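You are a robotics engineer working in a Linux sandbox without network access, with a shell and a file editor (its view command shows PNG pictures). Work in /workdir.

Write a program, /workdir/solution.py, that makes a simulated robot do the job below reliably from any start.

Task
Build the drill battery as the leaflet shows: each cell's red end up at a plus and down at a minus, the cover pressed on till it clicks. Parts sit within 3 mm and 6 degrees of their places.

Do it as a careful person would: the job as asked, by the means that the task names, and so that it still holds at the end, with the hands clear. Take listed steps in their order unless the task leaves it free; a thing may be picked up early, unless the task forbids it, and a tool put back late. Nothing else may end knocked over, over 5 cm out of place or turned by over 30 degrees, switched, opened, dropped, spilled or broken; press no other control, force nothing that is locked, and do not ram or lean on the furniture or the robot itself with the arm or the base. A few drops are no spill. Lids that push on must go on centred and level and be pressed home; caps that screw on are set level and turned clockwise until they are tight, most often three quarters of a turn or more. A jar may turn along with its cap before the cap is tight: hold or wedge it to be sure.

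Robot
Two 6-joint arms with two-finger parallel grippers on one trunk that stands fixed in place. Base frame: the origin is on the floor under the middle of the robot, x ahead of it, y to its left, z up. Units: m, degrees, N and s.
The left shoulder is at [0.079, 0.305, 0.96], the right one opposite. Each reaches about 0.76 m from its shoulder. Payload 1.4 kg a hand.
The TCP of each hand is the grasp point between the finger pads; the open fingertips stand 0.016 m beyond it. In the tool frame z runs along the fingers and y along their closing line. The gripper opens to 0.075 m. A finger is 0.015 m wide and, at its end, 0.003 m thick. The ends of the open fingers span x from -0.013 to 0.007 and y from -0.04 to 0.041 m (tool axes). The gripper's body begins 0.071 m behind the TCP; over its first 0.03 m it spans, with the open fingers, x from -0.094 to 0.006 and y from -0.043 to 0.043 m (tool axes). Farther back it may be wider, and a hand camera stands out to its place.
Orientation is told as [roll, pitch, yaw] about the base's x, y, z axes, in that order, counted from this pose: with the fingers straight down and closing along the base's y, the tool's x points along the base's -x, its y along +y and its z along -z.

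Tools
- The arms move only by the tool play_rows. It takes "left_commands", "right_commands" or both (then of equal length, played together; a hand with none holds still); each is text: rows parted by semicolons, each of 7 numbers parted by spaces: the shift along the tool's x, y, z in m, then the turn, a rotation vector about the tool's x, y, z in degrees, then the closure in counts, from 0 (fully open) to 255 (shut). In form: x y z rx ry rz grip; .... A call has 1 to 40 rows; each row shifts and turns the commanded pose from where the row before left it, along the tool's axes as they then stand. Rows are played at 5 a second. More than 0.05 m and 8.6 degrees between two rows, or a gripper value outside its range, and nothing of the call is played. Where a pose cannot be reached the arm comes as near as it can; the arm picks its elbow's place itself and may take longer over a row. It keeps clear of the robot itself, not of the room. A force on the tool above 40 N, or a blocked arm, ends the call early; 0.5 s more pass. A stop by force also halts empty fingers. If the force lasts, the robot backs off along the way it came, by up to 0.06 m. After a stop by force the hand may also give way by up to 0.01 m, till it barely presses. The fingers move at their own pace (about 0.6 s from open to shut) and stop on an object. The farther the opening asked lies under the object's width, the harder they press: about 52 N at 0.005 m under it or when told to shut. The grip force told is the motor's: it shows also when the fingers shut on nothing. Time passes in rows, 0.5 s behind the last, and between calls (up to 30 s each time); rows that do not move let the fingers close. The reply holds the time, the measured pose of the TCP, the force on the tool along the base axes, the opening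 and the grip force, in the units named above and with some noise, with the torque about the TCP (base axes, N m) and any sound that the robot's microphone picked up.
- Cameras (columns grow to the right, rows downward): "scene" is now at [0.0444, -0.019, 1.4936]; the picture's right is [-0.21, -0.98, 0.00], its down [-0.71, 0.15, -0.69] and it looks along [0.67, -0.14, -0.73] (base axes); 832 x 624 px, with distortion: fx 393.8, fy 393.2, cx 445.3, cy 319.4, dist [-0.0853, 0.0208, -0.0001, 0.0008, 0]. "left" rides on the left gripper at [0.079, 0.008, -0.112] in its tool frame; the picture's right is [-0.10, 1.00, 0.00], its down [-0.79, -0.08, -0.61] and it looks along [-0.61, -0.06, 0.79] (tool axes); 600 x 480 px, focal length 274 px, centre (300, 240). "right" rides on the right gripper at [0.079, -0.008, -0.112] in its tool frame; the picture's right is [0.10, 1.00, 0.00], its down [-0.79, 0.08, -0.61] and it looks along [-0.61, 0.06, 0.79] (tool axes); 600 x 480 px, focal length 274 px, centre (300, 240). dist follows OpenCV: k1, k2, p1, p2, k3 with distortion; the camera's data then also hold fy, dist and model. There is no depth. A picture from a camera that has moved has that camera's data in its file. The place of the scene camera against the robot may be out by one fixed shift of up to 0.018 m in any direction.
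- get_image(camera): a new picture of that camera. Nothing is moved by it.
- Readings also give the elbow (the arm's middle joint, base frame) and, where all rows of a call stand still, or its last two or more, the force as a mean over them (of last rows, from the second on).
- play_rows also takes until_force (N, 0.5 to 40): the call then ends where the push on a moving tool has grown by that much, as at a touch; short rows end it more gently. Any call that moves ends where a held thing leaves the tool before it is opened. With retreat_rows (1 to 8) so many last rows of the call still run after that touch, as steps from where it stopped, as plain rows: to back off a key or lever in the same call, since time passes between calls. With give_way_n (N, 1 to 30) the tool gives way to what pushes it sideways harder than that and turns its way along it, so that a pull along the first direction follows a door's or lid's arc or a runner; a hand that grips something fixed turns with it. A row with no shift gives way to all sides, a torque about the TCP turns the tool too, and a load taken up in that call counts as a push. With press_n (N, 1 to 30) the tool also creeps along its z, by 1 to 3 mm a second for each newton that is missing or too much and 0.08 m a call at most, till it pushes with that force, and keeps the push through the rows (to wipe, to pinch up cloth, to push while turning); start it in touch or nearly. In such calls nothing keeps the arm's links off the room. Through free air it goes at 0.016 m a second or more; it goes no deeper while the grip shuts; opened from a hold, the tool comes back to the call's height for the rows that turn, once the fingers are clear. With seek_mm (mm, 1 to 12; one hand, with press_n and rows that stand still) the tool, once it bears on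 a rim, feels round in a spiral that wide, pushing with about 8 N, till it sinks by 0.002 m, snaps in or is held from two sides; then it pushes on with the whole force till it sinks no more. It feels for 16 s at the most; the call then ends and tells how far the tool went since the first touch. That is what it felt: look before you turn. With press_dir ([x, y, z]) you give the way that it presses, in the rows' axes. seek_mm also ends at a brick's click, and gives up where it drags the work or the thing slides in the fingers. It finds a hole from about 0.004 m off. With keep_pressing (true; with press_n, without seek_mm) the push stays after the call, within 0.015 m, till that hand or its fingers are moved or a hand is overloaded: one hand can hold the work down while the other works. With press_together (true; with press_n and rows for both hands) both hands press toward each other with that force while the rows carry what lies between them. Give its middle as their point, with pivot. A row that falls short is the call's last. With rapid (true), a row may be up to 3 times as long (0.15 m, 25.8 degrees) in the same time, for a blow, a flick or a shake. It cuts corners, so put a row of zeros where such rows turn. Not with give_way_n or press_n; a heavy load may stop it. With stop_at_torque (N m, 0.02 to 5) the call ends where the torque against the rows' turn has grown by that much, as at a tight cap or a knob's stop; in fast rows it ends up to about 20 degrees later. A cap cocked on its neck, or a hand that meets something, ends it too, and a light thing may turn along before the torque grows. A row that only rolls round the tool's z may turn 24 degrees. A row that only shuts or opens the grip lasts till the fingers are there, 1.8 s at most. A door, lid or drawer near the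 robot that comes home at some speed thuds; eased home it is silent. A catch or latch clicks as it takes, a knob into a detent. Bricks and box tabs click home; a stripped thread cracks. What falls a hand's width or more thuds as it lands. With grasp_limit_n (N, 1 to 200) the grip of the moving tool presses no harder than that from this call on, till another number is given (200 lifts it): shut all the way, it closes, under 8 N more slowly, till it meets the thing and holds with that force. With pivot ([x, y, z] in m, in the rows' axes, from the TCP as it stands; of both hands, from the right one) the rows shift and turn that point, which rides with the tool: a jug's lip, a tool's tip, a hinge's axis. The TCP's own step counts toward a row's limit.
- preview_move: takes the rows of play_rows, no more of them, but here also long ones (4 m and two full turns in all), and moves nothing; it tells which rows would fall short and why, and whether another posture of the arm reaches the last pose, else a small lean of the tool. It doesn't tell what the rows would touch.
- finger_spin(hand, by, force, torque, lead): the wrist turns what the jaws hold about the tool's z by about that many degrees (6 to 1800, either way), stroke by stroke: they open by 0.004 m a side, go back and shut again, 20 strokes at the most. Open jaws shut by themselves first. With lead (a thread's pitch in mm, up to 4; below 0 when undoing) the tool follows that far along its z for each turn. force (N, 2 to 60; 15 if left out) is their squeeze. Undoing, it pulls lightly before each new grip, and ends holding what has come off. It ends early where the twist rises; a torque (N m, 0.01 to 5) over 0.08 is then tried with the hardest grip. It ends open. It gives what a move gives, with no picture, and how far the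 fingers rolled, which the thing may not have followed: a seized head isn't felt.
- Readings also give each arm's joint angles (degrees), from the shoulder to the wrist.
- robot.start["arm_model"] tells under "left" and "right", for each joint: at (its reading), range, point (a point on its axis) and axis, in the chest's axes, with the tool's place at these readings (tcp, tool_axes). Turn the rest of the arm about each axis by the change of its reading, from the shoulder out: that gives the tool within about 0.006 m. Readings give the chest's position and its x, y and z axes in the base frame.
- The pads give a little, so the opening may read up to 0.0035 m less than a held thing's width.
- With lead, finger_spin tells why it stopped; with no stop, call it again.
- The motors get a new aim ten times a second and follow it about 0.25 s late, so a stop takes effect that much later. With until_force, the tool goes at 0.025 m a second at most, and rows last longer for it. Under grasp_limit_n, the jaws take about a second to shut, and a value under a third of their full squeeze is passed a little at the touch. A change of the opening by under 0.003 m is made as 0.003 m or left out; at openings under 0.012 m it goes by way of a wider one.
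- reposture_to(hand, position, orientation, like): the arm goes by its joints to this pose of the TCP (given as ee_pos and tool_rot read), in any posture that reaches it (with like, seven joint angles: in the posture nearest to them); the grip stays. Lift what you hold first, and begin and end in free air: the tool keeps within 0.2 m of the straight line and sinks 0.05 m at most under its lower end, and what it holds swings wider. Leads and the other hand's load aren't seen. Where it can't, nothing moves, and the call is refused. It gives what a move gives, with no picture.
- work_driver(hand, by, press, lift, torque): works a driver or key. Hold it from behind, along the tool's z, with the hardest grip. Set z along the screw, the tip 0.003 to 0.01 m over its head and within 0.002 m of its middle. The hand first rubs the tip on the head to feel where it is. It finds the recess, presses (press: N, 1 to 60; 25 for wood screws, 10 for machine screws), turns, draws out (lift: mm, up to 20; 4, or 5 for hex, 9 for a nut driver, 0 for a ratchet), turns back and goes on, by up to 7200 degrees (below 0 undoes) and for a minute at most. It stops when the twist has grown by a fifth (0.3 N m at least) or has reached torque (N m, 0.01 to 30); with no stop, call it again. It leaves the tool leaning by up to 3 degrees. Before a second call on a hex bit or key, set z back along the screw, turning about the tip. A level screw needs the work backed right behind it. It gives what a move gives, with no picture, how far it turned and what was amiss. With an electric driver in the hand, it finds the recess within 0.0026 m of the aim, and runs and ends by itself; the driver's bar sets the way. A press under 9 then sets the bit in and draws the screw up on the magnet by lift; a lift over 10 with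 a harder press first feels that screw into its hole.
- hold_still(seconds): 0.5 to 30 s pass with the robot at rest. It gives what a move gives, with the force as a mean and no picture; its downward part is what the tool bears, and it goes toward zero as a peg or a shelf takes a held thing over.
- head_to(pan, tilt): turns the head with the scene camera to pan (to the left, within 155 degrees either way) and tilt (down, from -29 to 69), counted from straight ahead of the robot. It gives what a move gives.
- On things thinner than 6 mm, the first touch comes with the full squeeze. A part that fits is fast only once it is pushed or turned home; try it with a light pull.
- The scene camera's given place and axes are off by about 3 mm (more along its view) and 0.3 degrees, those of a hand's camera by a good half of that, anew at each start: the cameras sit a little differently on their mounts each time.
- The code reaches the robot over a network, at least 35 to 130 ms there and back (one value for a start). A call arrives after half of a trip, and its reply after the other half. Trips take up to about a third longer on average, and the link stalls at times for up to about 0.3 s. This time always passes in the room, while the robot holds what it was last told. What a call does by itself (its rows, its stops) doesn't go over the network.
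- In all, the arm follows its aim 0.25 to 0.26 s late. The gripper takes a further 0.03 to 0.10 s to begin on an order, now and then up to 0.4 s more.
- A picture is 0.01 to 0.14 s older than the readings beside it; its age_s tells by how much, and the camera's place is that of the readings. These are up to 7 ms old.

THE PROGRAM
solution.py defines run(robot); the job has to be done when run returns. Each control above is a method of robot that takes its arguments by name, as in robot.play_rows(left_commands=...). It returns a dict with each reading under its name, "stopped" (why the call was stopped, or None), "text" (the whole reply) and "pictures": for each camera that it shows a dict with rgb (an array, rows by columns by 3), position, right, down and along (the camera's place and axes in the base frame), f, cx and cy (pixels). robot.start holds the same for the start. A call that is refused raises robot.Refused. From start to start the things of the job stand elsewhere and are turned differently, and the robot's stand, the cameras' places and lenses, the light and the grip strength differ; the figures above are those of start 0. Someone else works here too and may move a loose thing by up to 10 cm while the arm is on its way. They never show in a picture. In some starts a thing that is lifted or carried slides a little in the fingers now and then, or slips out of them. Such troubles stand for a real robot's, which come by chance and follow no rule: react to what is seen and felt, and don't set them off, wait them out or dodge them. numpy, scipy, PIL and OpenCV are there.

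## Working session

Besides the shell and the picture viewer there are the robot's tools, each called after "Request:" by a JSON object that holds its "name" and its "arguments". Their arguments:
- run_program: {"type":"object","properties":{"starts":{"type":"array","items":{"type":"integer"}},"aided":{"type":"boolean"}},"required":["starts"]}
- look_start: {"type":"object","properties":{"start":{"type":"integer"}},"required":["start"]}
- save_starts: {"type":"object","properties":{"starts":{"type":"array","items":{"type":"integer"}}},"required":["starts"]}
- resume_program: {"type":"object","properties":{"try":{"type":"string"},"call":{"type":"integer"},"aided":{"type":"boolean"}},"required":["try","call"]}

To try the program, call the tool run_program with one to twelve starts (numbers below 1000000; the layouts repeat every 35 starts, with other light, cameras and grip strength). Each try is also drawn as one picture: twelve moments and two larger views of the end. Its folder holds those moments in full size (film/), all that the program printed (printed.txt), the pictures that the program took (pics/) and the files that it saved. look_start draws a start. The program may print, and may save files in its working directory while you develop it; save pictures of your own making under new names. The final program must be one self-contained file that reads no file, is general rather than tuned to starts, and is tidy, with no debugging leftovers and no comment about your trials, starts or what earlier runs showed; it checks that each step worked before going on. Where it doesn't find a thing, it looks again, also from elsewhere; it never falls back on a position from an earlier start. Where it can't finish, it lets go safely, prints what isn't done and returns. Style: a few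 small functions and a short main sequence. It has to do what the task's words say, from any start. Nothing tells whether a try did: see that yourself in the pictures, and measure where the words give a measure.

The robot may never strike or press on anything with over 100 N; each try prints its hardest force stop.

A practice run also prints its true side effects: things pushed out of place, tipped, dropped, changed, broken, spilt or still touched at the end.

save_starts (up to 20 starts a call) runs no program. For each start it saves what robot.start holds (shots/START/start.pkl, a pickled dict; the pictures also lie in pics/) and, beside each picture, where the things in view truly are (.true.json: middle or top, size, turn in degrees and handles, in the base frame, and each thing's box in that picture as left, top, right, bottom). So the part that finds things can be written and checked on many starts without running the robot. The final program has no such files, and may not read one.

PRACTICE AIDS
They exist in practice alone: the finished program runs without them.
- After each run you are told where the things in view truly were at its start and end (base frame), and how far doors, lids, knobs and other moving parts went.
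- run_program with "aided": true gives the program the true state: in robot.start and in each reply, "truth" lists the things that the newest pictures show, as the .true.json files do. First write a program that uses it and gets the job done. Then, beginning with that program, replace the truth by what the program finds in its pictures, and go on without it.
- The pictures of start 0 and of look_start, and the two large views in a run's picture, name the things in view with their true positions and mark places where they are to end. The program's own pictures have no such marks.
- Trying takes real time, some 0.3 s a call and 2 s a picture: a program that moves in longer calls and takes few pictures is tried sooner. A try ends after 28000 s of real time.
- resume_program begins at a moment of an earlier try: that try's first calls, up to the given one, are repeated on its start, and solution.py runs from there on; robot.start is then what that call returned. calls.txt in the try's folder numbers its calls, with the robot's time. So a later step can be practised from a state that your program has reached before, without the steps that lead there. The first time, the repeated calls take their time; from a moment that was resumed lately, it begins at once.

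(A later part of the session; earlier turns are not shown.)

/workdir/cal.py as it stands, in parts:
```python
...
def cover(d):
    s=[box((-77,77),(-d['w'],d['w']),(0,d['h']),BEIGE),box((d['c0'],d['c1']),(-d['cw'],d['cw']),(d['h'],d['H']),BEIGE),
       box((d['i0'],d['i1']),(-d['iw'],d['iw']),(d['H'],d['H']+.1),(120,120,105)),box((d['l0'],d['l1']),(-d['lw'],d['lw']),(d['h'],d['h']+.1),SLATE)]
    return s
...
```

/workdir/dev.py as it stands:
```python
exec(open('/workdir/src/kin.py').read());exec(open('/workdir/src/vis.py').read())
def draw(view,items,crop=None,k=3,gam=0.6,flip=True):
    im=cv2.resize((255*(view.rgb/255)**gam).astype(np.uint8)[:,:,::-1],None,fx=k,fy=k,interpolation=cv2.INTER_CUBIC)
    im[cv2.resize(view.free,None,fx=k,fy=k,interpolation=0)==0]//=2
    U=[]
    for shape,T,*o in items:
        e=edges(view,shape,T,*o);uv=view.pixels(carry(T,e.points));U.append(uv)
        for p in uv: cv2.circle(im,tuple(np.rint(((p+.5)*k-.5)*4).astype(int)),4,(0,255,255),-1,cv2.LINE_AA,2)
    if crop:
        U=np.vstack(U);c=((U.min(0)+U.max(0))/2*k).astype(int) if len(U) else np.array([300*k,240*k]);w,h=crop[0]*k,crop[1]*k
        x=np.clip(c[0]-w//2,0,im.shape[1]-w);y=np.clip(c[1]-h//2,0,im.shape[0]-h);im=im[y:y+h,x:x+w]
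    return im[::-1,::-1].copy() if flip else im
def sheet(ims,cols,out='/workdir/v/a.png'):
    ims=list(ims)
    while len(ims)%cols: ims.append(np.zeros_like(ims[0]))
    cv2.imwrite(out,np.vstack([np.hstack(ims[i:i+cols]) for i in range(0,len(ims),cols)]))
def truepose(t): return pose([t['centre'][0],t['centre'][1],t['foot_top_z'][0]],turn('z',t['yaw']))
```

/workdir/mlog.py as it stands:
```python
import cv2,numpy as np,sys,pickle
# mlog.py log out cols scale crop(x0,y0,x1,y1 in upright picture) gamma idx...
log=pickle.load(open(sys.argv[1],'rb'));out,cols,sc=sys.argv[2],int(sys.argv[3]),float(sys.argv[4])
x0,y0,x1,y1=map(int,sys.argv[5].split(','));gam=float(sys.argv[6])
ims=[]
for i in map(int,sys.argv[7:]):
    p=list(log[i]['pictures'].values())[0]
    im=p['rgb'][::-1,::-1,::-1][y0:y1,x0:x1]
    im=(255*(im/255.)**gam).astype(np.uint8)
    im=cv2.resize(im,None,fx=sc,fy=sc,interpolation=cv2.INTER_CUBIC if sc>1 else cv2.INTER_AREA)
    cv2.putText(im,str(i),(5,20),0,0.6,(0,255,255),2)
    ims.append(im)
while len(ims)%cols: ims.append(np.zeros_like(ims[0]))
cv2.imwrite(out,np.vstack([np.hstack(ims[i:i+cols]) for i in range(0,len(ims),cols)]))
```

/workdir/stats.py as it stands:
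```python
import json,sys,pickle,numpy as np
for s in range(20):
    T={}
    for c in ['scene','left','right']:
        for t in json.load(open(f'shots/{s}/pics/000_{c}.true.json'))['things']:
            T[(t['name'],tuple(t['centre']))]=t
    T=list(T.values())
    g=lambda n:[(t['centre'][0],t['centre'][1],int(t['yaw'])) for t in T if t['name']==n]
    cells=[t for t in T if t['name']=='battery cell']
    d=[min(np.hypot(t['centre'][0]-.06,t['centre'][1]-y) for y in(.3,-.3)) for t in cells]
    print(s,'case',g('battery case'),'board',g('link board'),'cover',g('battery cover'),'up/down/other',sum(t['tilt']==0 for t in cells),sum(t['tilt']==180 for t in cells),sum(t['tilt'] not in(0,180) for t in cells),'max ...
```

```bash
cd /workdir && python stats.py; python mlog.py runs/007_start18/log.pkl v/a.png 3 1 0,0,600,480 0.7 10 11 12 13 15 16 17 18 22
```

```text
0 case [(0.506, -0.1, 85)] board [(0.425, 0.192, 65)] cover [(0.451, -0.348, 85)] up/down/other 4 4 0 maxr 0.644 z {0.744, 0.74}
1 case [(0.46, -0.039, -61)] board [(0.364, 0.25, 68)] cover [(0.375, -0.269, 65)] up/down/other 5 5 0 maxr 0.630 z {0.744, 0.74}
2 case [(0.536, 0.049, -137)] board [(0.373, 0.088, 99)] cover [(0.373, -0.137, 120)] up/down/other 5 5 0 maxr 0.605 z {0.74, 0.744}
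3 case [(0.584, -0.016, 111)] board [(0.427, 0.064, 80)] cover [(0.42, -0.153, -95)] up/down/other 5 4 0 maxr 0.685 z {0.74, 0.744}
4 case [(0.431, -0.091, -26)] board [(0.354, 0.186, 109)] cover [(0.374, -0.28, -96)] up/down/other 5 5 0 maxr 0.625 z {0.74, 0.744}
5 case [(0.399, -0.048, -69)] board [(0.265, 0.15, 120)] cover [(0.299, -0.314, -79)] up/down/other 5 5 0 maxr 0.561 z {0.74, 0.744}
6 case [(0.404, -0.006, 71)] board [(0.37, 0.203, -77)] cover [(0.393, -0.242, -90)] up/down/other 5 5 0 maxr 0.559 z {0.74, 0.744}
7 case [(0.491, 0.067, -70)] board [(0.33, 0.172, 111)] cover [(0.318, -0.158, -81)] up/down/other 5 5 0 maxr 0.608 z {0.74, 0.744}
8 case [(0.447, -0.089, -128)] board [(0.365, 0.084, -81)] cover [(0.373, -0.357, -93)] up/down/other 5 5 0 maxr 0.565 z {0.74, 0.744}
9 case [(0.508, 0.038, 50)] board [(0.373, 0.295, 94)] cover [(0.362, -0.102, -90)] up/down/other 5 5 0 maxr 0.569 z {0.744, 0.74}
10 case [(0.492, 0.082, 6)] board [(0.421, 0.223, -86)] cover [(0.412, -0.081, -97)] up/down/other 5 5 0 maxr 0.596 z {0.74, 0.744}
11 case [(0.573, -0.105, -177)] board [(0.427, 0.22, -95)] cover [(0.406, -0.147, 99)] up/down/other 5 5 0 maxr 0.636 z {0.74, 0.744}
12 case [(0.446, -0.071, -13)] board [(0.381, 0.157, -78)] cover [(0.355, -0.233, 90)] up/down/other 5 5 0 maxr 0.591 z {0.74, 0.744}
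13 case [(0.538, 0.068, -112)] board [(0.382, 0.185, 69)] cover [(0.361, -0.067, 76)] up/down/other 5 5 0 maxr 0.559 z {0.74, 0.744}
14 case [(0.433, -0.066, -118)] board [(0.283, -0.146, -75)] cover [(0.274, -0.349, -93)] up/down/other 4 5 0 maxr 0.428 z {0.74, 0.744}
15 case [(0.409, 0.051, 124)] board [(0.254, 0.098, -86)] cover [(0.287, -0.139, -78)] up/down/other 5 5 0 maxr 0.479 z {0.74, 0.744}
16 case [(0.517, 0.071, 102)] board [(0.365, 0.152, -74)] cover [(0.384, -0.178, -84)] up/down/other 5 5 0 maxr 0.606 z {0.74, 0.744}
17 case [(0.537, 0.024, -164)] board [(0.421, 0.245, 77)] cover [(0.418, -0.164, -99)] up/down/other 5 5 0 maxr 0.725 z {0.74, 0.744}
18 case [(0.384, -0.053, -85)] board [(0.256, 0.268, 92)] cover [(0.271, -0.092, 111)] up/down/other 5 5 0 maxr 0.443 z {0.74, 0.744}
19 case [(0.541, -0.089, 78)] board [(0.379, -0.021, 71)] cover [(0.367, -0.328, -95)] up/down/other 5 4 0 maxr 0.642 z {0.74, 0.744}
```

View /workdir/v/a.png

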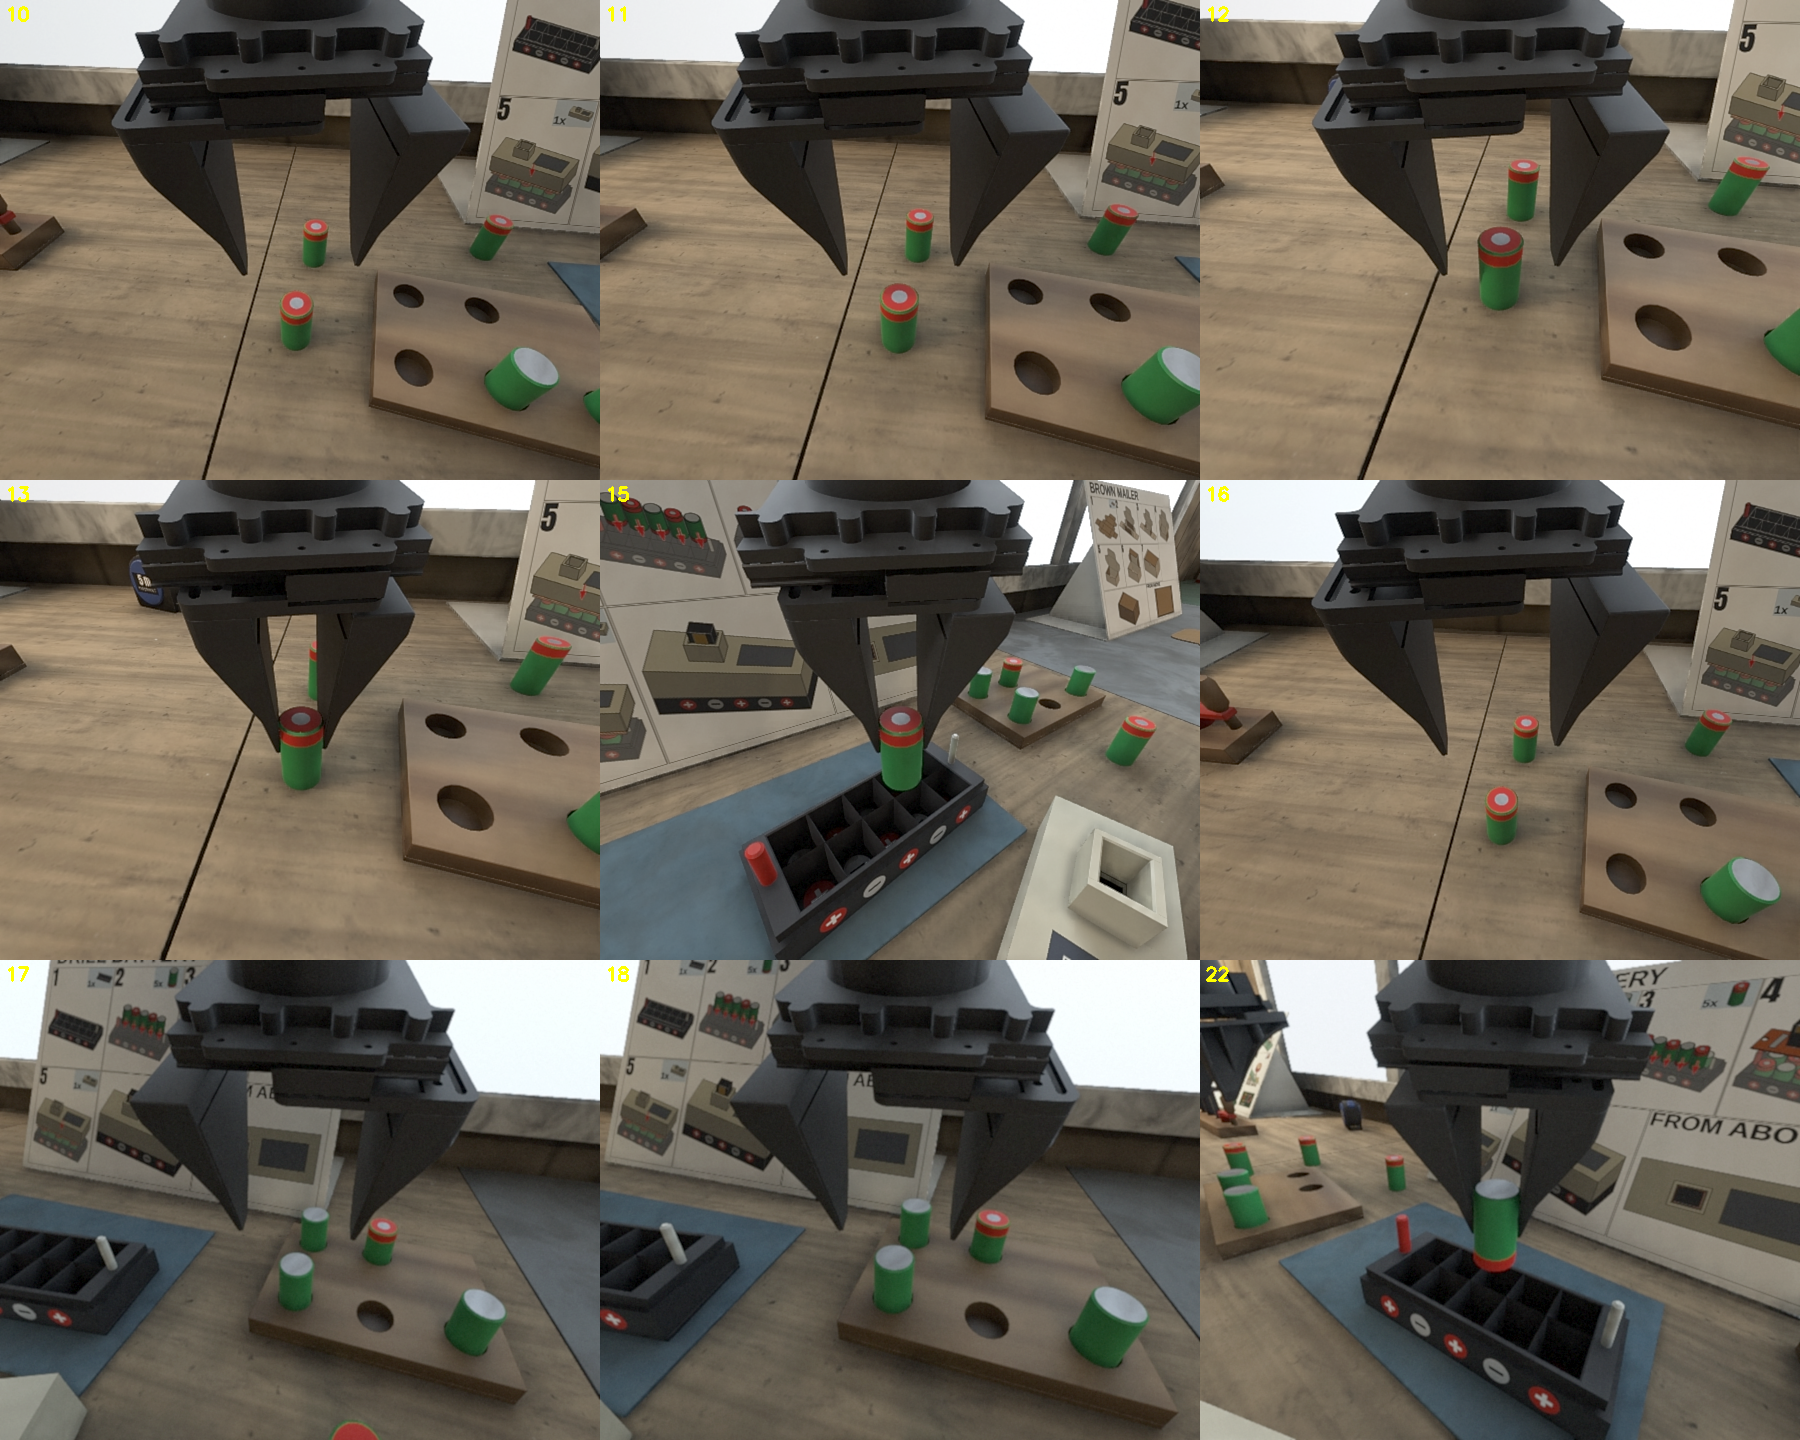

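```bash
cd /workdir && python mlog.py runs/007_start18/log.pkl v/a.png 4 4 245,200,355,320 0.7 12 15 22 29 19 20 26 27
```

```text
(no output)
```

View /workdir/v/a.png

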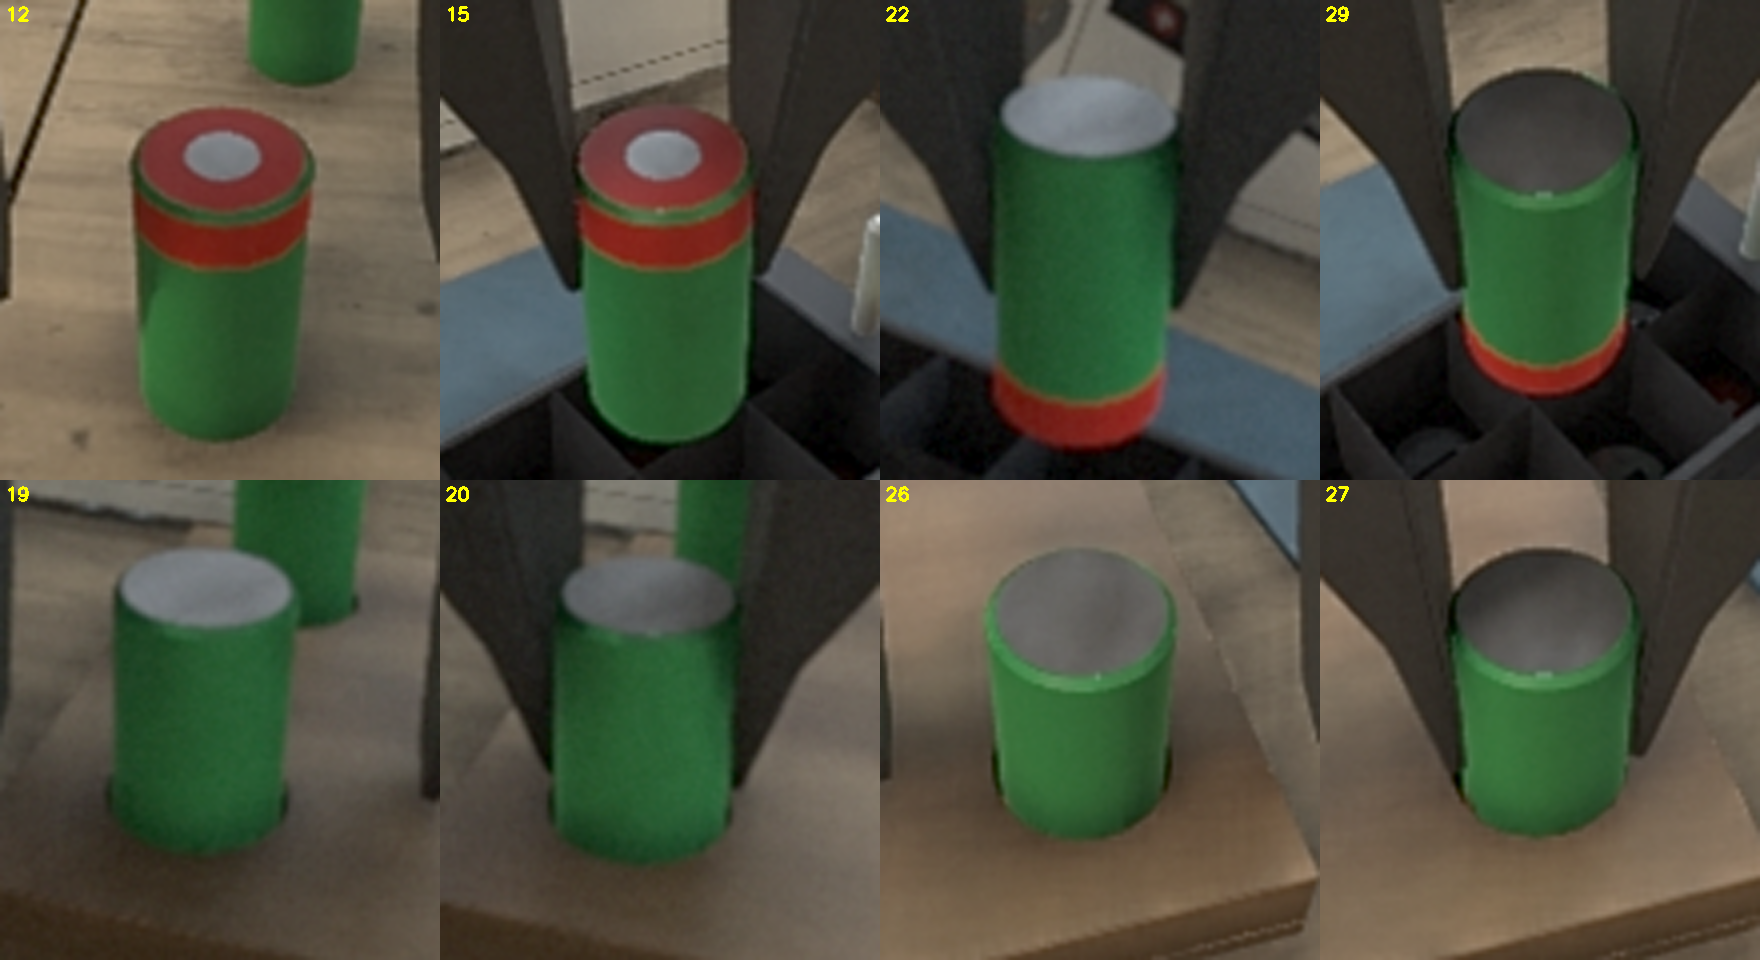

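```bash
cd /workdir && python cal3.py; cat runs/007_start18/calls.txt | head -20; python - <<'E'
import pickle
st=pickle.load(open('/workdir/shots/3/start.pkl','rb'))
print(st.keys()); print(st['text'][:1500]); print({k:(v if k!='rgb' else v.shape) for k,v in st['pictures']['scene'].items()})
E
```

```text
left [  79.0697    7.7804 -112.1561  -28.4559  -31.3786   91.7569  274.1   ] [1.0029 1.0397 0.1285 0.0604 0.0689 0.0603 0.    ]
right [  78.9632   -7.6173 -111.4908  -30.5746  -27.7305   81.1051  274.1   ] [0.8275 0.6315 0.1837 0.061  0.0722 0.0528 0.    ]
[(7, 0.33), (10, 0.35), (18, 0.53)]
joint left [1.74 1.44 1.46 0.3  0.32 0.17] [ 0.5 -2.1  3.9 -4.9 -0.5  2.   0.  -0.   0.  -0.   0.   0.   0.   0.   0.   0.  -0. ]
joint right [1.58 1.78 1.07 0.51 0.63 0.23] [-0.5  1.  -1.   2.3  1.7  0.5 -0.   0.  -0.  -0.   0.  -0.   0.  -0.   0.  -0.   0. ]
joint+base left [1.09 1.07 0.58 0.34 0.31 0.16] [ 0.9 -0.5  3.  -5.8 -0.6  2.2 -6.6  8.   5.9  0.   0.   0.  -0.  -0.  -0.   0.  -0. ]
joint+base right [1.17 1.16 0.88 0.51 0.63 0.23] [ 0.2 -0.3  1.2  1.5  1.7  0.5 10.3  2.6  0.7  0.   0.   0.   0.  -0.  -0.  -0.  -0. ]
rot+shift left [1.51 1.46 1.51 0.34 0.31 0.16] [-2.2 -1.1 -1.1 -1.1 -0.6  1.7 -3.8 -1.1 -2.2  0.   0.  -0.   0.  -0.  -0.   0.  -0. ]
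rot+shift right [2.43 1.82 1.64 0.49 0.64 0.22] [ 0.4  0.8  0.8  0.8  1.7  1.   2.9 -8.3 -1.7  0.   0.   0.  -0.  -0.   0.  -0.  -0. ]
joint+base+tool left [0.38 0.68 0.36 0.34 0.3  0.16] [ -0.    0.    0.4  -3.9  -0.6   1.3 -13.4   6.    0.2   3.   -0.7   0.5  -0.    0.   -0.7   0.    0. ]
joint+base+tool right [0.7  0.75 0.82 0.47 0.51 0.22] [ 0.8  0.1  0.3  1.7  1.6  0.2 10.1 -1.9 -2.7  1.3 -1.  -2.3  0.1  0.5  1.   0.  -0. ]
joint+basefull+tool left [0.36 0.49 0.31 0.22 0.31 0.15] [  0.    0.5   0.1  -3.2  -1.    1.3 -12.7   6.   -2.8   2.5  -0.4   0.3  -0.1  -0.   -1.    0.2  -1. ]
joint+basefull+tool right [0.87 0.74 0.55 0.47 0.44 0.19] [ 0.9 -1.5  0.5  1.3  1.   0.2  9.8 -4.   0.4  2.  -1.3 -1.3  0.2  0.8  1.2 -1.6  0.9]
1 2.6 s play_rows
2 3.8 s play_rows
3 4.8 s hold_still
4 4.9 s get_image
5 6.3 s play_rows
6 7.4 s hold_still
7 7.5 s get_image
8 8.9 s play_rows
9 10.0 s hold_still
10 10.1 s get_image
11 11.4 s play_rows
12 12.5 s hold_still
13 12.6 s get_image
14 15.2 s play_rows
15 16.4 s play_rows
16 17.5 s hold_still
17 17.6 s get_image
18 18.9 s play_rows
19 20.0 s hold_still
20 20.1 s get_image
dict_keys(['stopped', 'text', 'clock', 'left_ee_pos', 'left_tool_rot', 'left_contact_force', 'left_wrist_torque', 'left_width', 'left_finger_force', 'left_joint angles', 'left_elbow', 'right_ee_pos', 'right_tool_rot', 'right_contact_force', 'right_wrist_torque', 'right_width', 'right_finger_force', 'right_joint angles', 'right_elbow', 'chest position', 'chest axes', 'head pan, tilt', 'pictures', 'arm_model'])
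clock: 0.0
left_ee_pos: [0.2868, 0.4224, 0.9604]
left_tool_rot: [0.1, 2.2, 0.9]
left_contact_force: [0.6, 0.2, -0.1]
left_wrist_torque: [0.0, 0.04, 0.01]
left_width: 0.075
left_finger_force: 0.1
left_joint angles: [-23.9, 7.5, 0.0, 101.5, 73.0, 90.9, -23.0]
left_elbow: [0.1101, 0.3221, 1.222]
right_ee_pos: [0.3435, -0.1967, 0.9639]
right_tool_rot: [0.4, -0.4, 0.7]
right_contact_force: [0.0, 0.8, 0.5]
right_wrist_torque: [0.02, -0.01, 0.01]
right_width: 0.075
right_finger_force: 0.1
right_joint angles: [17.5, 15.2, 0.0, 90.8, 73.4, 89.7, 16.7]
right_elbow: [0.145, -0.273, 1.2151]
chest position: [0.0, 0.0001, 0.96]
chest axes: [[1.0, 0.0, 0.0], [0.0, 1.0, 0.0], [0.0, 0.0, 1.0]]
head pan, tilt: [-0.4, 56.8]
{'position': array([ 3.4100e-02, -5.0000e-04,  1.4783e+00]), 'right': array([-0.0061, -1.    ,  0.    ]), 'down': array([-0.8365,  0.0051, -0.5479]), 'along': array([ 0.5479, -0.0034, -0.8365]), 'f': 420.5, 'cx': 445.3, 'cy': 319.4, 'fy': 419.9, 'dist': array([-0.0853,  0.0208, -0.0001,  0.0008,  0.    ]), 'model': 'radial', 'age_s': 0.042, 'rgb': (624, 832, 3)}
```

```bash
mkdir -p /workdir/old && cd /workdir && cp -r src old/ && cp dev.py cal*.py old/ && mkdir -p parts && cat > parts/a_geometry.py <<'E'
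"""Builds the drill battery: two rows of cells, the link board, then the cover.

Poses are 4 x 4 matrices in metres; angles are in degrees; the parts' sizes are in millimetres.
"""
from collections import namedtuple
from itertools import product

import cv2
import numpy as np
from numpy.linalg import inv, norm
from scipy.optimize import least_squares
from scipy.spatial.transform import Rotation


class Setback(Exception):
    """A step did not work out."""


# ---------------------------------------------------------------- geometry

def shift(x=0.0, y=0.0, z=0.0):
    T = np.tile(np.eye(4), np.broadcast(x, y, z).shape + (1, 1))
    T[..., 0, 3], T[..., 1, 3], T[..., 2, 3] = x, y, z
    return T


def turn(axis, degrees):
    i, j = {"x": (1, 2), "y": (2, 0), "z": (0, 1)}[axis]
    angle = np.radians(degrees)
    T = np.tile(np.eye(4), np.shape(angle) + (1, 1))
    T[..., i, i] = T[..., j, j] = np.cos(angle)
    T[..., j, i], T[..., i, j] = np.sin(angle), -np.sin(angle)
    return T


def pose(position, rotation):
    T = shift(*position)
    T[:3, :3] = rotation.as_matrix()
    return T


def twist(T):
    """A pose as six numbers: shift, then rotation vector in radians."""
    return np.concatenate([T[..., :3, 3], Rotation.from_matrix(T[..., :3, :3]).as_rotvec()], -1)


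def untwist(six):
    return pose(six[:3], Rotation.from_rotvec(six[3:]))


def carry(T, points):
    return np.asarray(points) @ np.swapaxes(T[..., :3, :3], -1, -2) + T[..., None, :3, 3]


def unit(v):
    return v / (norm(v, axis=-1, keepdims=True) + 1e-12)


def yaw_of(T):
    return np.degrees(np.arctan2(T[1, 0], T[0, 0]))


def lean_of(T):
    return np.degrees(np.arccos(min(T[2, 2], 1.0)))


def level(T, z):
    return shift(T[0, 3], T[1, 3], z) @ turn("z", yaw_of(T))


def apart(A, B):
    return norm(A[:2, 3] - B[:2, 3])


# ---------------------------------------------------------------- kinematics

DOWN = turn("y", 180)
WRIST_TO_TCP = shift(0.044, 0, 0.1663)
LOWEST = np.array([-140, -80, 27, -84, 8, -113.0])
HIGHEST = np.array([100, 112, 168, 84, 172, 113.0])


def forward(sign, q):
    """The tool's pose for joint angles q of the left (sign 1) or right (sign -1) arm."""
    q = np.moveaxis(q, -1, 0)
    return (shift(0.06, 0.3 * sign, 0.96) @ turn("z", -sign * q[0]) @ shift(0.02) @ turn("y", q[1])
            @ shift(z=0.264) @ turn("y", q[2] - 90) @ shift(0.245, 0, 0.06) @ turn("y", q[3] - 90)
            @ shift(z=-0.074) @ turn("x", sign * (q[4] - 90)) @ turn("z", sign * q[5]) @ DOWN @ WRIST_TO_TCP)


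def inverse(sign, T):
    """Joint angles for tool poses; a pose beyond reach gets a stretched elbow."""
    x, y, z = np.moveaxis((T @ inv(WRIST_TO_TCP))[..., :3, 3] - [0.06, 0.3 * sign, 0.96], -1, 0)
    swing = np.degrees(np.arctan2(y, x))
    M = turn("z", -swing) @ T @ DOWN
    pitch = np.arctan2(M[..., 0, 2], M[..., 2, 2])
    out, up = np.hypot(x, y) - 0.02 + 0.074 * np.sin(pitch), z + 0.074 * np.cos(pitch)
    upper, fore = 0.264, np.hypot(0.245, 0.06)
    bend = np.arccos(np.clip((out ** 2 + up ** 2 - upper ** 2 - fore ** 2) / (2 * upper * fore), -1, 1))
    shoulder = np.arctan2(out, up) - np.arctan2(fore * np.sin(bend), upper + fore * np.cos(bend))
    elbow = bend + np.arctan2(0.06, 0.245)
    side = np.pi / 2 - sign * np.arcsin(np.clip(M[..., 1, 2], -1, 1))
    roll = sign * np.arctan2(M[..., 1, 0], M[..., 1, 1])
    angles = [np.radians(-sign * swing), shoulder, elbow, pitch + np.pi - shoulder - elbow, side, roll]
    return np.degrees(np.stack(angles, -1))
E
cat > parts/b_shapes.py <<'E'
# ---------------------------------------------------------------- shapes

Solid = namedtuple("Solid", "round frame half colour")

BLACK, PIT, GREY, SILVER = (42, 42, 46), (14, 14, 16), (70, 72, 76), (125, 122, 125)
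WHITE, RED, GREEN, ORANGE = (200, 200, 205), (190, 35, 35), (30, 125, 55), (205, 95, 40)
BEIGE, SLATE, WOOD, UNKNOWN = (200, 200, 185), (65, 68, 85), (125, 115, 100), (0, 0, 0)


def box(x, y, z, colour=UNKNOWN):
    low, high = np.array([x, y, z]).T / 1000
    return Solid(False, shift(*(low + high) / 2), np.abs(high - low) / 2, colour)


def rod(x, y, z, width, colour=UNKNOWN, lying=0):
    frame = shift(*np.array([x, y, np.mean(z)]) / 1000) @ turn("x", lying)
    return Solid(True, frame, np.array([width, width, z[1] - z[0]]) / 2000, colour)


def placed(shape, T):
    return [solid._replace(frame=T @ solid.frame) for solid in shape]


BENCH = 0.74
CELL_LENGTH, FLOOR, MOUTH, POST_TOP, LEDGE = 0.043, 0.003, 0.0297, 0.056, 0.0225

Pocket = namedtuple("Pocket", "x y plus")
ROWS = [[Pocket(25 * k, 12.5 * side, (k % 2 == 0) == (side < 0)) for k in range(-2, 3)] for side in (1, -1)]


def case_shape():
    """The red post stands at -x, the white one at +x."""
    shape = [box((-61.8, 61.8), (-24.5, 24.5), (0, 3.6), PIT), box((-61.8, 61.8), (-0.6, 0.6), (0, 28.7), PIT),
             rod(-68, 0, (29.7, 54.9), 8, RED), rod(68, 0, (29.7, 54.9), 5.1, (250, 250, 250))]
    shape += [box((x - 0.6, x + 0.6), (-24.5, 24.5), (0, 28.7), PIT) for x in (-37.5, -12.5, 12.5, 37.5)]
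    for s in (1, -1):
        shape += [box((-77, 77), (s * 24.5, s * 30), (0, 22.5), BLACK),
                  box((s * 61.8, s * 77), (-30, 30), (0, 22.5), BLACK),
                  box((-74.2, 74.2), (s * 24.5, s * 27.1), (22.5, 29.7), BLACK),
                  box((s * 61.8, s * 74.2), (-27.1, 27.1), (22.5, 29.7), BLACK),
                  box((-61.8, 61.8), (s * 24.49, s * 24.5), (0, 29.69), PIT),
                  box((s * 61.79, s * 61.8), (-24.5, 24.5), (0, 29.69), PIT)]
    for x, y, plus in ROWS[0] + ROWS[1]:
        shape += [rod(x, 30.4 * np.sign(y), (12.95, 13.05), 15, RED if plus else WHITE, lying=90),
                  rod(x, y, (3.65, 3.75), 18.4, (110, 20, 20) if plus else GREY)]
    return shape


def cell_shape(red_up):
    band = (34, 41) if red_up else (2, 9)
    shape = [rod(0, 0, (1, 42), 22, GREEN), rod(0, 0, band, 22.3, RED)]
    if red_up:
        return shape + [rod(0, 0, (42.7, 42.8), 20, RED), rod(0, 0, (42.9, 43), 9, SILVER)]
    return shape + [rod(0, 0, (42.9, 43), 20, SILVER)]


def board_shape():
    shape = [box((-73.5, 73.5), (-25, 25), (0, 2), ORANGE), box((-35.6, -14.4), (-7.7, 7.7), (2, 48.3), BLACK),
             rod(-68, 0, (2, 2.1), 9, (90, 75, 55)), rod(68, 0, (2, 2.1), 6, (90, 75, 55))]
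    shape += [box((x - 4.1, x + 4.1), (-17.1, 17.1), (2, 2.1), WHITE) for x in (-50, 0, 25, 50)]
    return shape + [box((-31, -19), (s * 7.7, s * 8.2), (31.8, 47.2), (200, 130, 30)) for s in (1, -1)]


def cover_shape():
    return [box((-77, 77), (-30, 30), (0, 37.5), BEIGE), box((-40, -10), (-12.5, 12.5), (37.5, 60), BEIGE),
            box((-36.5, -13.5), (-9, 9), (60, 60.1), (120, 120, 105)),
            box((4.1, 63.6), (-16.8, 16.8), (37.5, 37.6), SLATE)]


Kind = namedtuple("Kind", "name shape hull")
PLUS_CELL = Kind("cell with its red end up", cell_shape(True), [rod(0, 0, (0, 43), 22)])
MINUS_CELL = Kind("cell with its red end down", cell_shape(False), PLUS_CELL.hull)
CASE = Kind("case", case_shape(),
            [box((-77, 77), (-30, 30), (0, 29.7)), rod(-68, 0, (0, 56), 8), rod(68, 0, (0, 56), 5)])
BOARD = Kind("link board", board_shape(),
             [box((-73.5, 73.5), (-25, 25), (0, 2)), box((-35.6, -14.4), (-7.7, 7.7), (2, 50))])
COVER = Kind("cover", cover_shape(),
             [box((-77, 77), (-30, 30), (0, 37.5)), box((-40, -10), (-12.5, 12.5), (37.5, 60))])
CELLS = (PLUS_CELL, MINUS_CELL)

FINGER = np.array([(7, 0, 16), (7, 3, 16), (-8, 0, 16), (-8, 3, 16), (8, 0, -60), (8, 22, -52), (4, 26, -70),
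                   (-68, 0, -70), (-68, 8, -70), (-68, 0, -36), (-68, 8, -36)]) / 1000


def fingers(width):
    """The corners of both fingers in the tool's frame."""
    return [(FINGER + [0, width / 2, 0]) * [1, side, 1] for side in (1, -1)]
E
cat > parts/c_vision.py <<'E'
# ---------------------------------------------------------------- fitting shapes to pictures

Edges = namedtuple("Edges", "points tangents change")
Fit = namedtuple("Fit", "pose score")


def camera_pose(picture):
    return pose(picture["position"], Rotation.from_matrix(np.c_[picture["right"], picture["down"], picture["along"]]))


class View:
    """An undistorted picture, its camera's pose, and a mask of the pixels that show the room."""

    def __init__(self, picture):
        self.pose = camera_pose(picture)
        self.focal = np.array([picture["f"], picture.get("fy", picture["f"])])
        self.centre = np.array([picture["cx"], picture["cy"]]) - 0.5
        lens = np.vstack([np.c_[np.diag(self.focal), self.centre], [0, 0, 1]])
        rgb = np.ascontiguousarray(picture["rgb"])
        self.rgb = cv2.undistort(rgb, lens, np.array(picture.get("dist", np.zeros(5)))).astype(np.float32)
        self.free = np.pad(np.ones(np.array(rgb.shape[:2]) - 8, np.uint8), 4)
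        self.slopes = {}

    def pixels(self, points):
        return points[..., :2] / np.maximum(points[..., 2:], 1e-3) * self.focal + self.centre

    def rays(self, uv):
        return unit(np.concatenate([(uv - self.centre) / self.focal, np.ones_like(uv[..., :1])], -1))

    def hide(self, corners):
        hull = cv2.convexHull(np.rint(self.pixels(corners)).astype(np.int32))
        cv2.fillConvexPoly(self.free, hull, 0)
        cv2.polylines(self.free, [hull], True, 0, 5)

    def slope(self, blur):
        if blur not in self.slopes:
            smooth = cv2.GaussianBlur(np.log(self.rgb + 20), (0, 0), blur)
            gain = 2.5 * np.hypot(blur, 1) * self.free[..., None]
            self.slopes[blur] = np.concatenate(np.gradient(smooth, axis=(1, 0)), 2) * gain
        return self.slopes[blur]


def lookup(image, uv):
    u, v = np.moveaxis(np.rint(uv).astype(int), -1, 0)
    return image[v.clip(0, image.shape[0] - 1), u.clip(0, image.shape[1] - 1)]


def cast(solids, rays):
    """Distance to, and shaded colour of, the first solid on each ray from the origin."""
    depth, colour = np.full(len(rays), np.inf), np.tile(np.array(WOOD, float), (len(rays), 1))
    for solid in solids:
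        eye, way = inv(solid.frame)[:3, 3], rays @ solid.frame[:3, :3] + 1e-12
        a, b = (-solid.half - eye) / way, (solid.half - eye) / way
        near, far = np.minimum(a, b), np.maximum(a, b)
        if solid.round:
            flat = (way[:, :2] ** 2).sum(1)
            middle = -way[:, :2] @ eye[:2] / flat
            square = middle ** 2 - (eye[:2] @ eye[:2] - solid.half[0] ** 2) / flat
            chord = np.sqrt(np.abs(square)) * np.sign(square)
            near[:, :2], far[:, :2] = (middle - chord)[:, None], (middle + chord)[:, None]
        t = near.max(1)
        hit = (t < far.min(1)) & (t > 0) & (t < depth)
        depth[hit] = t[hit]
        colour[hit] = np.outer(np.where(near[hit, 2] == t[hit], 1, 0.65), solid.colour)
    return depth, colour


def outline(solid, eye, gap):
    """Points along a solid's edges as seen from eye, and the edges' directions there."""
    def line(a, b):
        count = int(norm(b - a) / gap + 0.37)
        return a + np.outer((np.arange(count) + 0.5) / max(count, 1), b - a), np.tile(unit(b - a), (count, 1))

    half, thick = solid.half, solid.half[2] > 2e-4
    if solid.round:
        angles = np.linspace(0, 2 * np.pi, int(2 * np.pi * half[0] / gap) + 2, endpoint=False)
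        ring = np.c_[np.cos(angles), np.sin(angles), 0 * angles]
        parts = [(half * (ring + [0, 0, end]), np.cross([0, 0, 1], ring)) for end in ((1, -1) if thick else (0,))]
        x, y, _ = carry(inv(solid.frame), [eye])[0]
        for a in np.arctan2(y, x) + np.array([1, -1]) * np.arccos(half[0] / max(np.hypot(x, y), half[0])):
            parts.append(line(half * [np.cos(a), np.sin(a), -1], half * [np.cos(a), np.sin(a), 1]))
    else:
        ends = [(np.roll([-1, u, v], k), np.roll([1, u, v], k)) for k, u, v in product(range(3), (1, -1), (1, -1))]
        parts = [line(half * a, half * b) for a, b in ends if thick or a[2] > 0]
    points, tangents = (np.vstack(column) for column in zip(*parts))
    return carry(solid.frame, points), tangents @ solid.frame[:3, :3].T


def project(view, T, points, tangents):
    """The pixels of edge points, and the edges' normals in the picture."""
    uv = view.pixels(carry(T, points))
    along = unit(view.pixels(carry(T, points + 1e-4 * tangents)) - uv)
    return uv, np.c_[-along[:, 1], along[:, 0]]


def visible_edges(view, shape, T, others, gap):
    """The shape's edge points that show at pose T (camera frame), with the change of colour across each."""
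    points, tangents = (np.vstack(column) for column in zip(*[outline(s, inv(T)[:3, 3], gap) for s in shape]))
    uv, normal = project(view, T, points, tangents)
    seen, solids = carry(T, points), placed(shape, T) + list(others)
    i = np.flatnonzero((lookup(view.free, uv) > 0) & (seen[:, 2] > 0.02))
    i = i[cast(solids, unit(seen[i]))[0] > norm(seen[i], axis=1) - 4e-4]
    across = uv[i] + np.array([-1.8, -0.3, 0.3, 1.8])[:, None, None] * normal[i]
    colour = cast(solids, view.rays(across).reshape(-1, 3))[1].reshape(4, -1, 3)
    steps = np.diff(np.log(colour + 20), axis=0)
    keep = (np.abs(steps[::2]).max((0, 2)) < 0.5) & (colour.min((0, 2)) > 0) & (norm(steps[1], axis=1) > 0.25)
    return Edges(points[i[keep]], tangents[i[keep]], steps[1][keep])


def find_edges(view, edges, T, reach):
    """For each edge point, where along its normal the picture's edge lies, and how plain it is."""
    uv, normal = project(view, T, edges.points, edges.tangents)
    steps = np.arange(-reach - 2, reach + 2.01, 0.5)
    grid, along = uv[:, None] + steps[:, None] * normal[:, None], (normal[:, ::-1] * [1, -1])[:, None]
    rgb = np.mean([cv2.remap(view.rgb, np.float32(grid + k * along), None, cv2.INTER_CUBIC)
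                   for k in (-1.2, 0, 1.2)], 0).clip(0)
    profile = np.einsum("nsc,nc->ns", np.log(rgb + 20), unit(edges.change))
    rise, rows = profile[:, 6:-2] - profile[:, 2:-6], np.arange(len(uv))
    best = np.argmax(np.minimum(rise, 0.6) * (1 - 0.5 * (steps[4:-4] / reach) ** 2) + 0.05 * rise, 1)
    for _ in range(3):
        window = rgb[rows[:, None], best[:, None] + np.arange(9)]
        gain = np.einsum("nsc,nc->ns", np.diff(window, axis=1), unit(window[:, 7] - window[:, 1]))
        gain = np.maximum(gain - 0.25 * gain.max(1, keepdims=True), 0) + 1e-6
        exact = best + gain @ (np.arange(8) - 3.5) / gain.sum(1)
        best = np.rint(exact).astype(int).clip(0, rise.shape[1] - 1)
    plain = (rise[rows, best] / np.minimum(0.5 * norm(edges.change, axis=1), 0.5)).clip(0, 1)
    return uv + (exact / 2 - reach)[:, None] * normal, normal, plain


def refine(view, shape, T, prior, slack, others=(), gap=0.002, reaches=(6, 4, 3, 2, 2)):
    """Pulls pose T (camera frame) onto the picture's edges; the score is the share of edges found."""
    stiffness = 1 / np.array(slack) ** 2
    for k, reach in enumerate(reaches):
        if k % 2 == 0:
            edges = visible_edges(view, shape, T, others, gap)
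        if len(edges.points) < 12:
            return Fit(T, 0.0)
        goal, normal, plain = find_edges(view, edges, T, reach)
        for scale in (reach / 2, reach / 3, reach / 5):
            trials = np.array([T] + [T @ untwist(1e-5 * step) for step in np.eye(6)])
            misses = ((goal - view.pixels(carry(trials, edges.points))) * normal).sum(-1)
            slopes, weight = (misses[0] - misses[1:]) / 1e-5, plain ** 2 / (1 + (misses[0] / scale) ** 2) ** 2
            pull = slopes @ (weight * misses[0]) + stiffness * twist(inv(T) @ prior)
            T = T @ untwist(np.linalg.solve(slopes * weight @ slopes.T + np.diag(stiffness), pull))
    return Fit(T, float(np.mean(plain * np.exp(-(misses[0] / 0.9) ** 2))))


def slide(view, shape, T, span, others=(), gap=0.004, blur=2.0):
    """Slides the shape over the picture by up to span pixels, to where its edges match best."""
    edges = visible_edges(view, shape, T, others, gap)
    if len(edges.points) < 8:
        return Fit(T, 0.0)
    uv, normal = project(view, T, edges.points, edges.tangents)
    grid = np.array(list(product(np.arange(-span, span + 1, blur), repeat=2)))
    wanted = (normal[:, :, None] * unit(edges.change)[:, None]).reshape(-1, 6)
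    match = np.einsum("gnc,nc->gn", lookup(view.slope(blur), uv + grid[:, None]), wanted)
    score = np.tanh(2 * match).sum(1) / (len(uv) + 10)
    old, new = view.rays(uv.mean(0) + np.array([[0, 0], grid[score.argmax()]]))
    return Fit(untwist(np.r_[0, 0, 0, np.cross(old, new)]) @ T, score.max())
E
cat > dev.py <<'E'
import pickle,sys,glob,os,json,time
for _f in sorted(glob.glob('/workdir/parts/[a-y]_*.py')): exec(compile(open(_f).read(),_f,'exec'))
np.set_printoptions(precision=4,suppress=True,linewidth=170)
def draw(view,items,crop=None,k=3,gam=0.6,flip=True,gap=0.002):
    im=cv2.resize((255*(view.rgb/255)**gam).astype(np.uint8)[:,:,::-1],None,fx=k,fy=k,interpolation=cv2.INTER_CUBIC)
    m=cv2.resize(view.free,None,fx=k,fy=k,interpolation=0)==0
    im[m]=im[m]*[1,.7,.7]
    U=[]
    for shape,T,*o in items:
        e=visible_edges(view,shape,T,o[0] if o else (),gap);uv=view.pixels(carry(T,e.points));U.append(uv)
        for p in uv: cv2.circle(im,tuple(np.rint(((p+.5)*k-.5)*4).astype(int)),3 if k>1 else 1,(0,255,255),-1,cv2.LINE_AA,2)
    if crop:
        U=np.vstack(U) if U else [];c=((U.min(0)+U.max(0))/2*k).astype(int) if len(U) else np.array([300*k,240*k],int);w,h=int(crop[0]*k),int(crop[1]*k)
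        x=np.clip(c[0]-w//2,0,im.shape[1]-w);y=np.clip(c[1]-h//2,0,im.shape[0]-h);im=im[y:y+h,x:x+w]
    return im[::-1,::-1].copy() if flip else im
def label(im,t): cv2.putText(im,str(t),(4,16),0,0.5,(0,255,255),1,cv2.LINE_AA);return im
def sheet(ims,cols,out='/workdir/v/a.png'):
    ims=list(ims)
    while len(ims)%cols: ims.append(np.zeros_like(ims[0]))
    cv2.imwrite(out,np.vstack([np.hstack(ims[i:i+cols]) for i in range(0,len(ims),cols)]))
def truepose(t): return shift(t['centre'][0],t['centre'][1],t['foot_top_z'][0])@turn('z',t['yaw'] if t['name']!='battery cell' else 0)
def readpose(r,side): return pose(r[side+'_ee_pos'],Rotation.from_euler('xyz',r[side+'_tool_rot'],degrees=True))@DOWN
def mm(T): t=twist(T);return np.r_[t[:3]*1000,np.degrees(t[3:])].round(1)
E
cat > t1.py <<'E'
from dev import *
log=pickle.load(open('runs/007_start18/log.pkl','rb'))
ims=[]
for i in (0,1,2,3,4,6,13,22,29):
    r=log[i];v=View(r['pictures'][r['side']]);E=inv(r['T'])@v.pose
    for f in fingers(r['w']): v.hide(carry(inv(E),f))
    im=(255*(v.rgb/255)**.6).astype(np.uint8)[:,:,::-1].copy()
    for f in fingers(r['w']): cv2.polylines(im,[cv2.convexHull(np.rint(v.pixels(carry(inv(E),f))).astype(np.int32))],True,(0,255,255),1)
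    ims.append(im[::-1,::-1][:340])
    s={'left':1,'right':-1}[r['side']];print(inverse(s,r['T'])-r['q'],np.abs(forward(s,inverse(s,r['T']))-r['T']).max())
sheet(ims,3)
E
python t1.py
```

```text
[ 0.1092 -0.0924  0.0145 -0.0315  0.1186  0.0405] 4.440892098500626e-16
[ 0.0338 -0.1108  0.0571 -0.0565  0.1408  0.0378] 4.440892098500626e-16
[0.0143 0.0082 0.0253 0.0575 0.0234 0.0277] 6.106226635438361e-16
[ 0.0377  0.0029 -0.0946  0.0826  0.046   0.0342] 3.3306690738754696e-16
[-0.0081 -0.0746  0.1358 -0.0632  0.0086  0.0124] 3.3306690738754696e-16
[ 0.012  -0.0461  0.0447  0.0004  0.1269  0.0217] 3.3306690738754696e-16
[-0.0505 -0.0323  0.0331 -0.0829 -0.0367 -0.0312] 2.220446049250313e-16
[ 0.008  -0.0157  0.0137  0.0523 -0.0889 -0.0124] 2.7755575615628914e-16
[-0.0142 -0.0163  0.0398 -0.0267 -0.0239  0.0257] 5.551115123125783e-16
```

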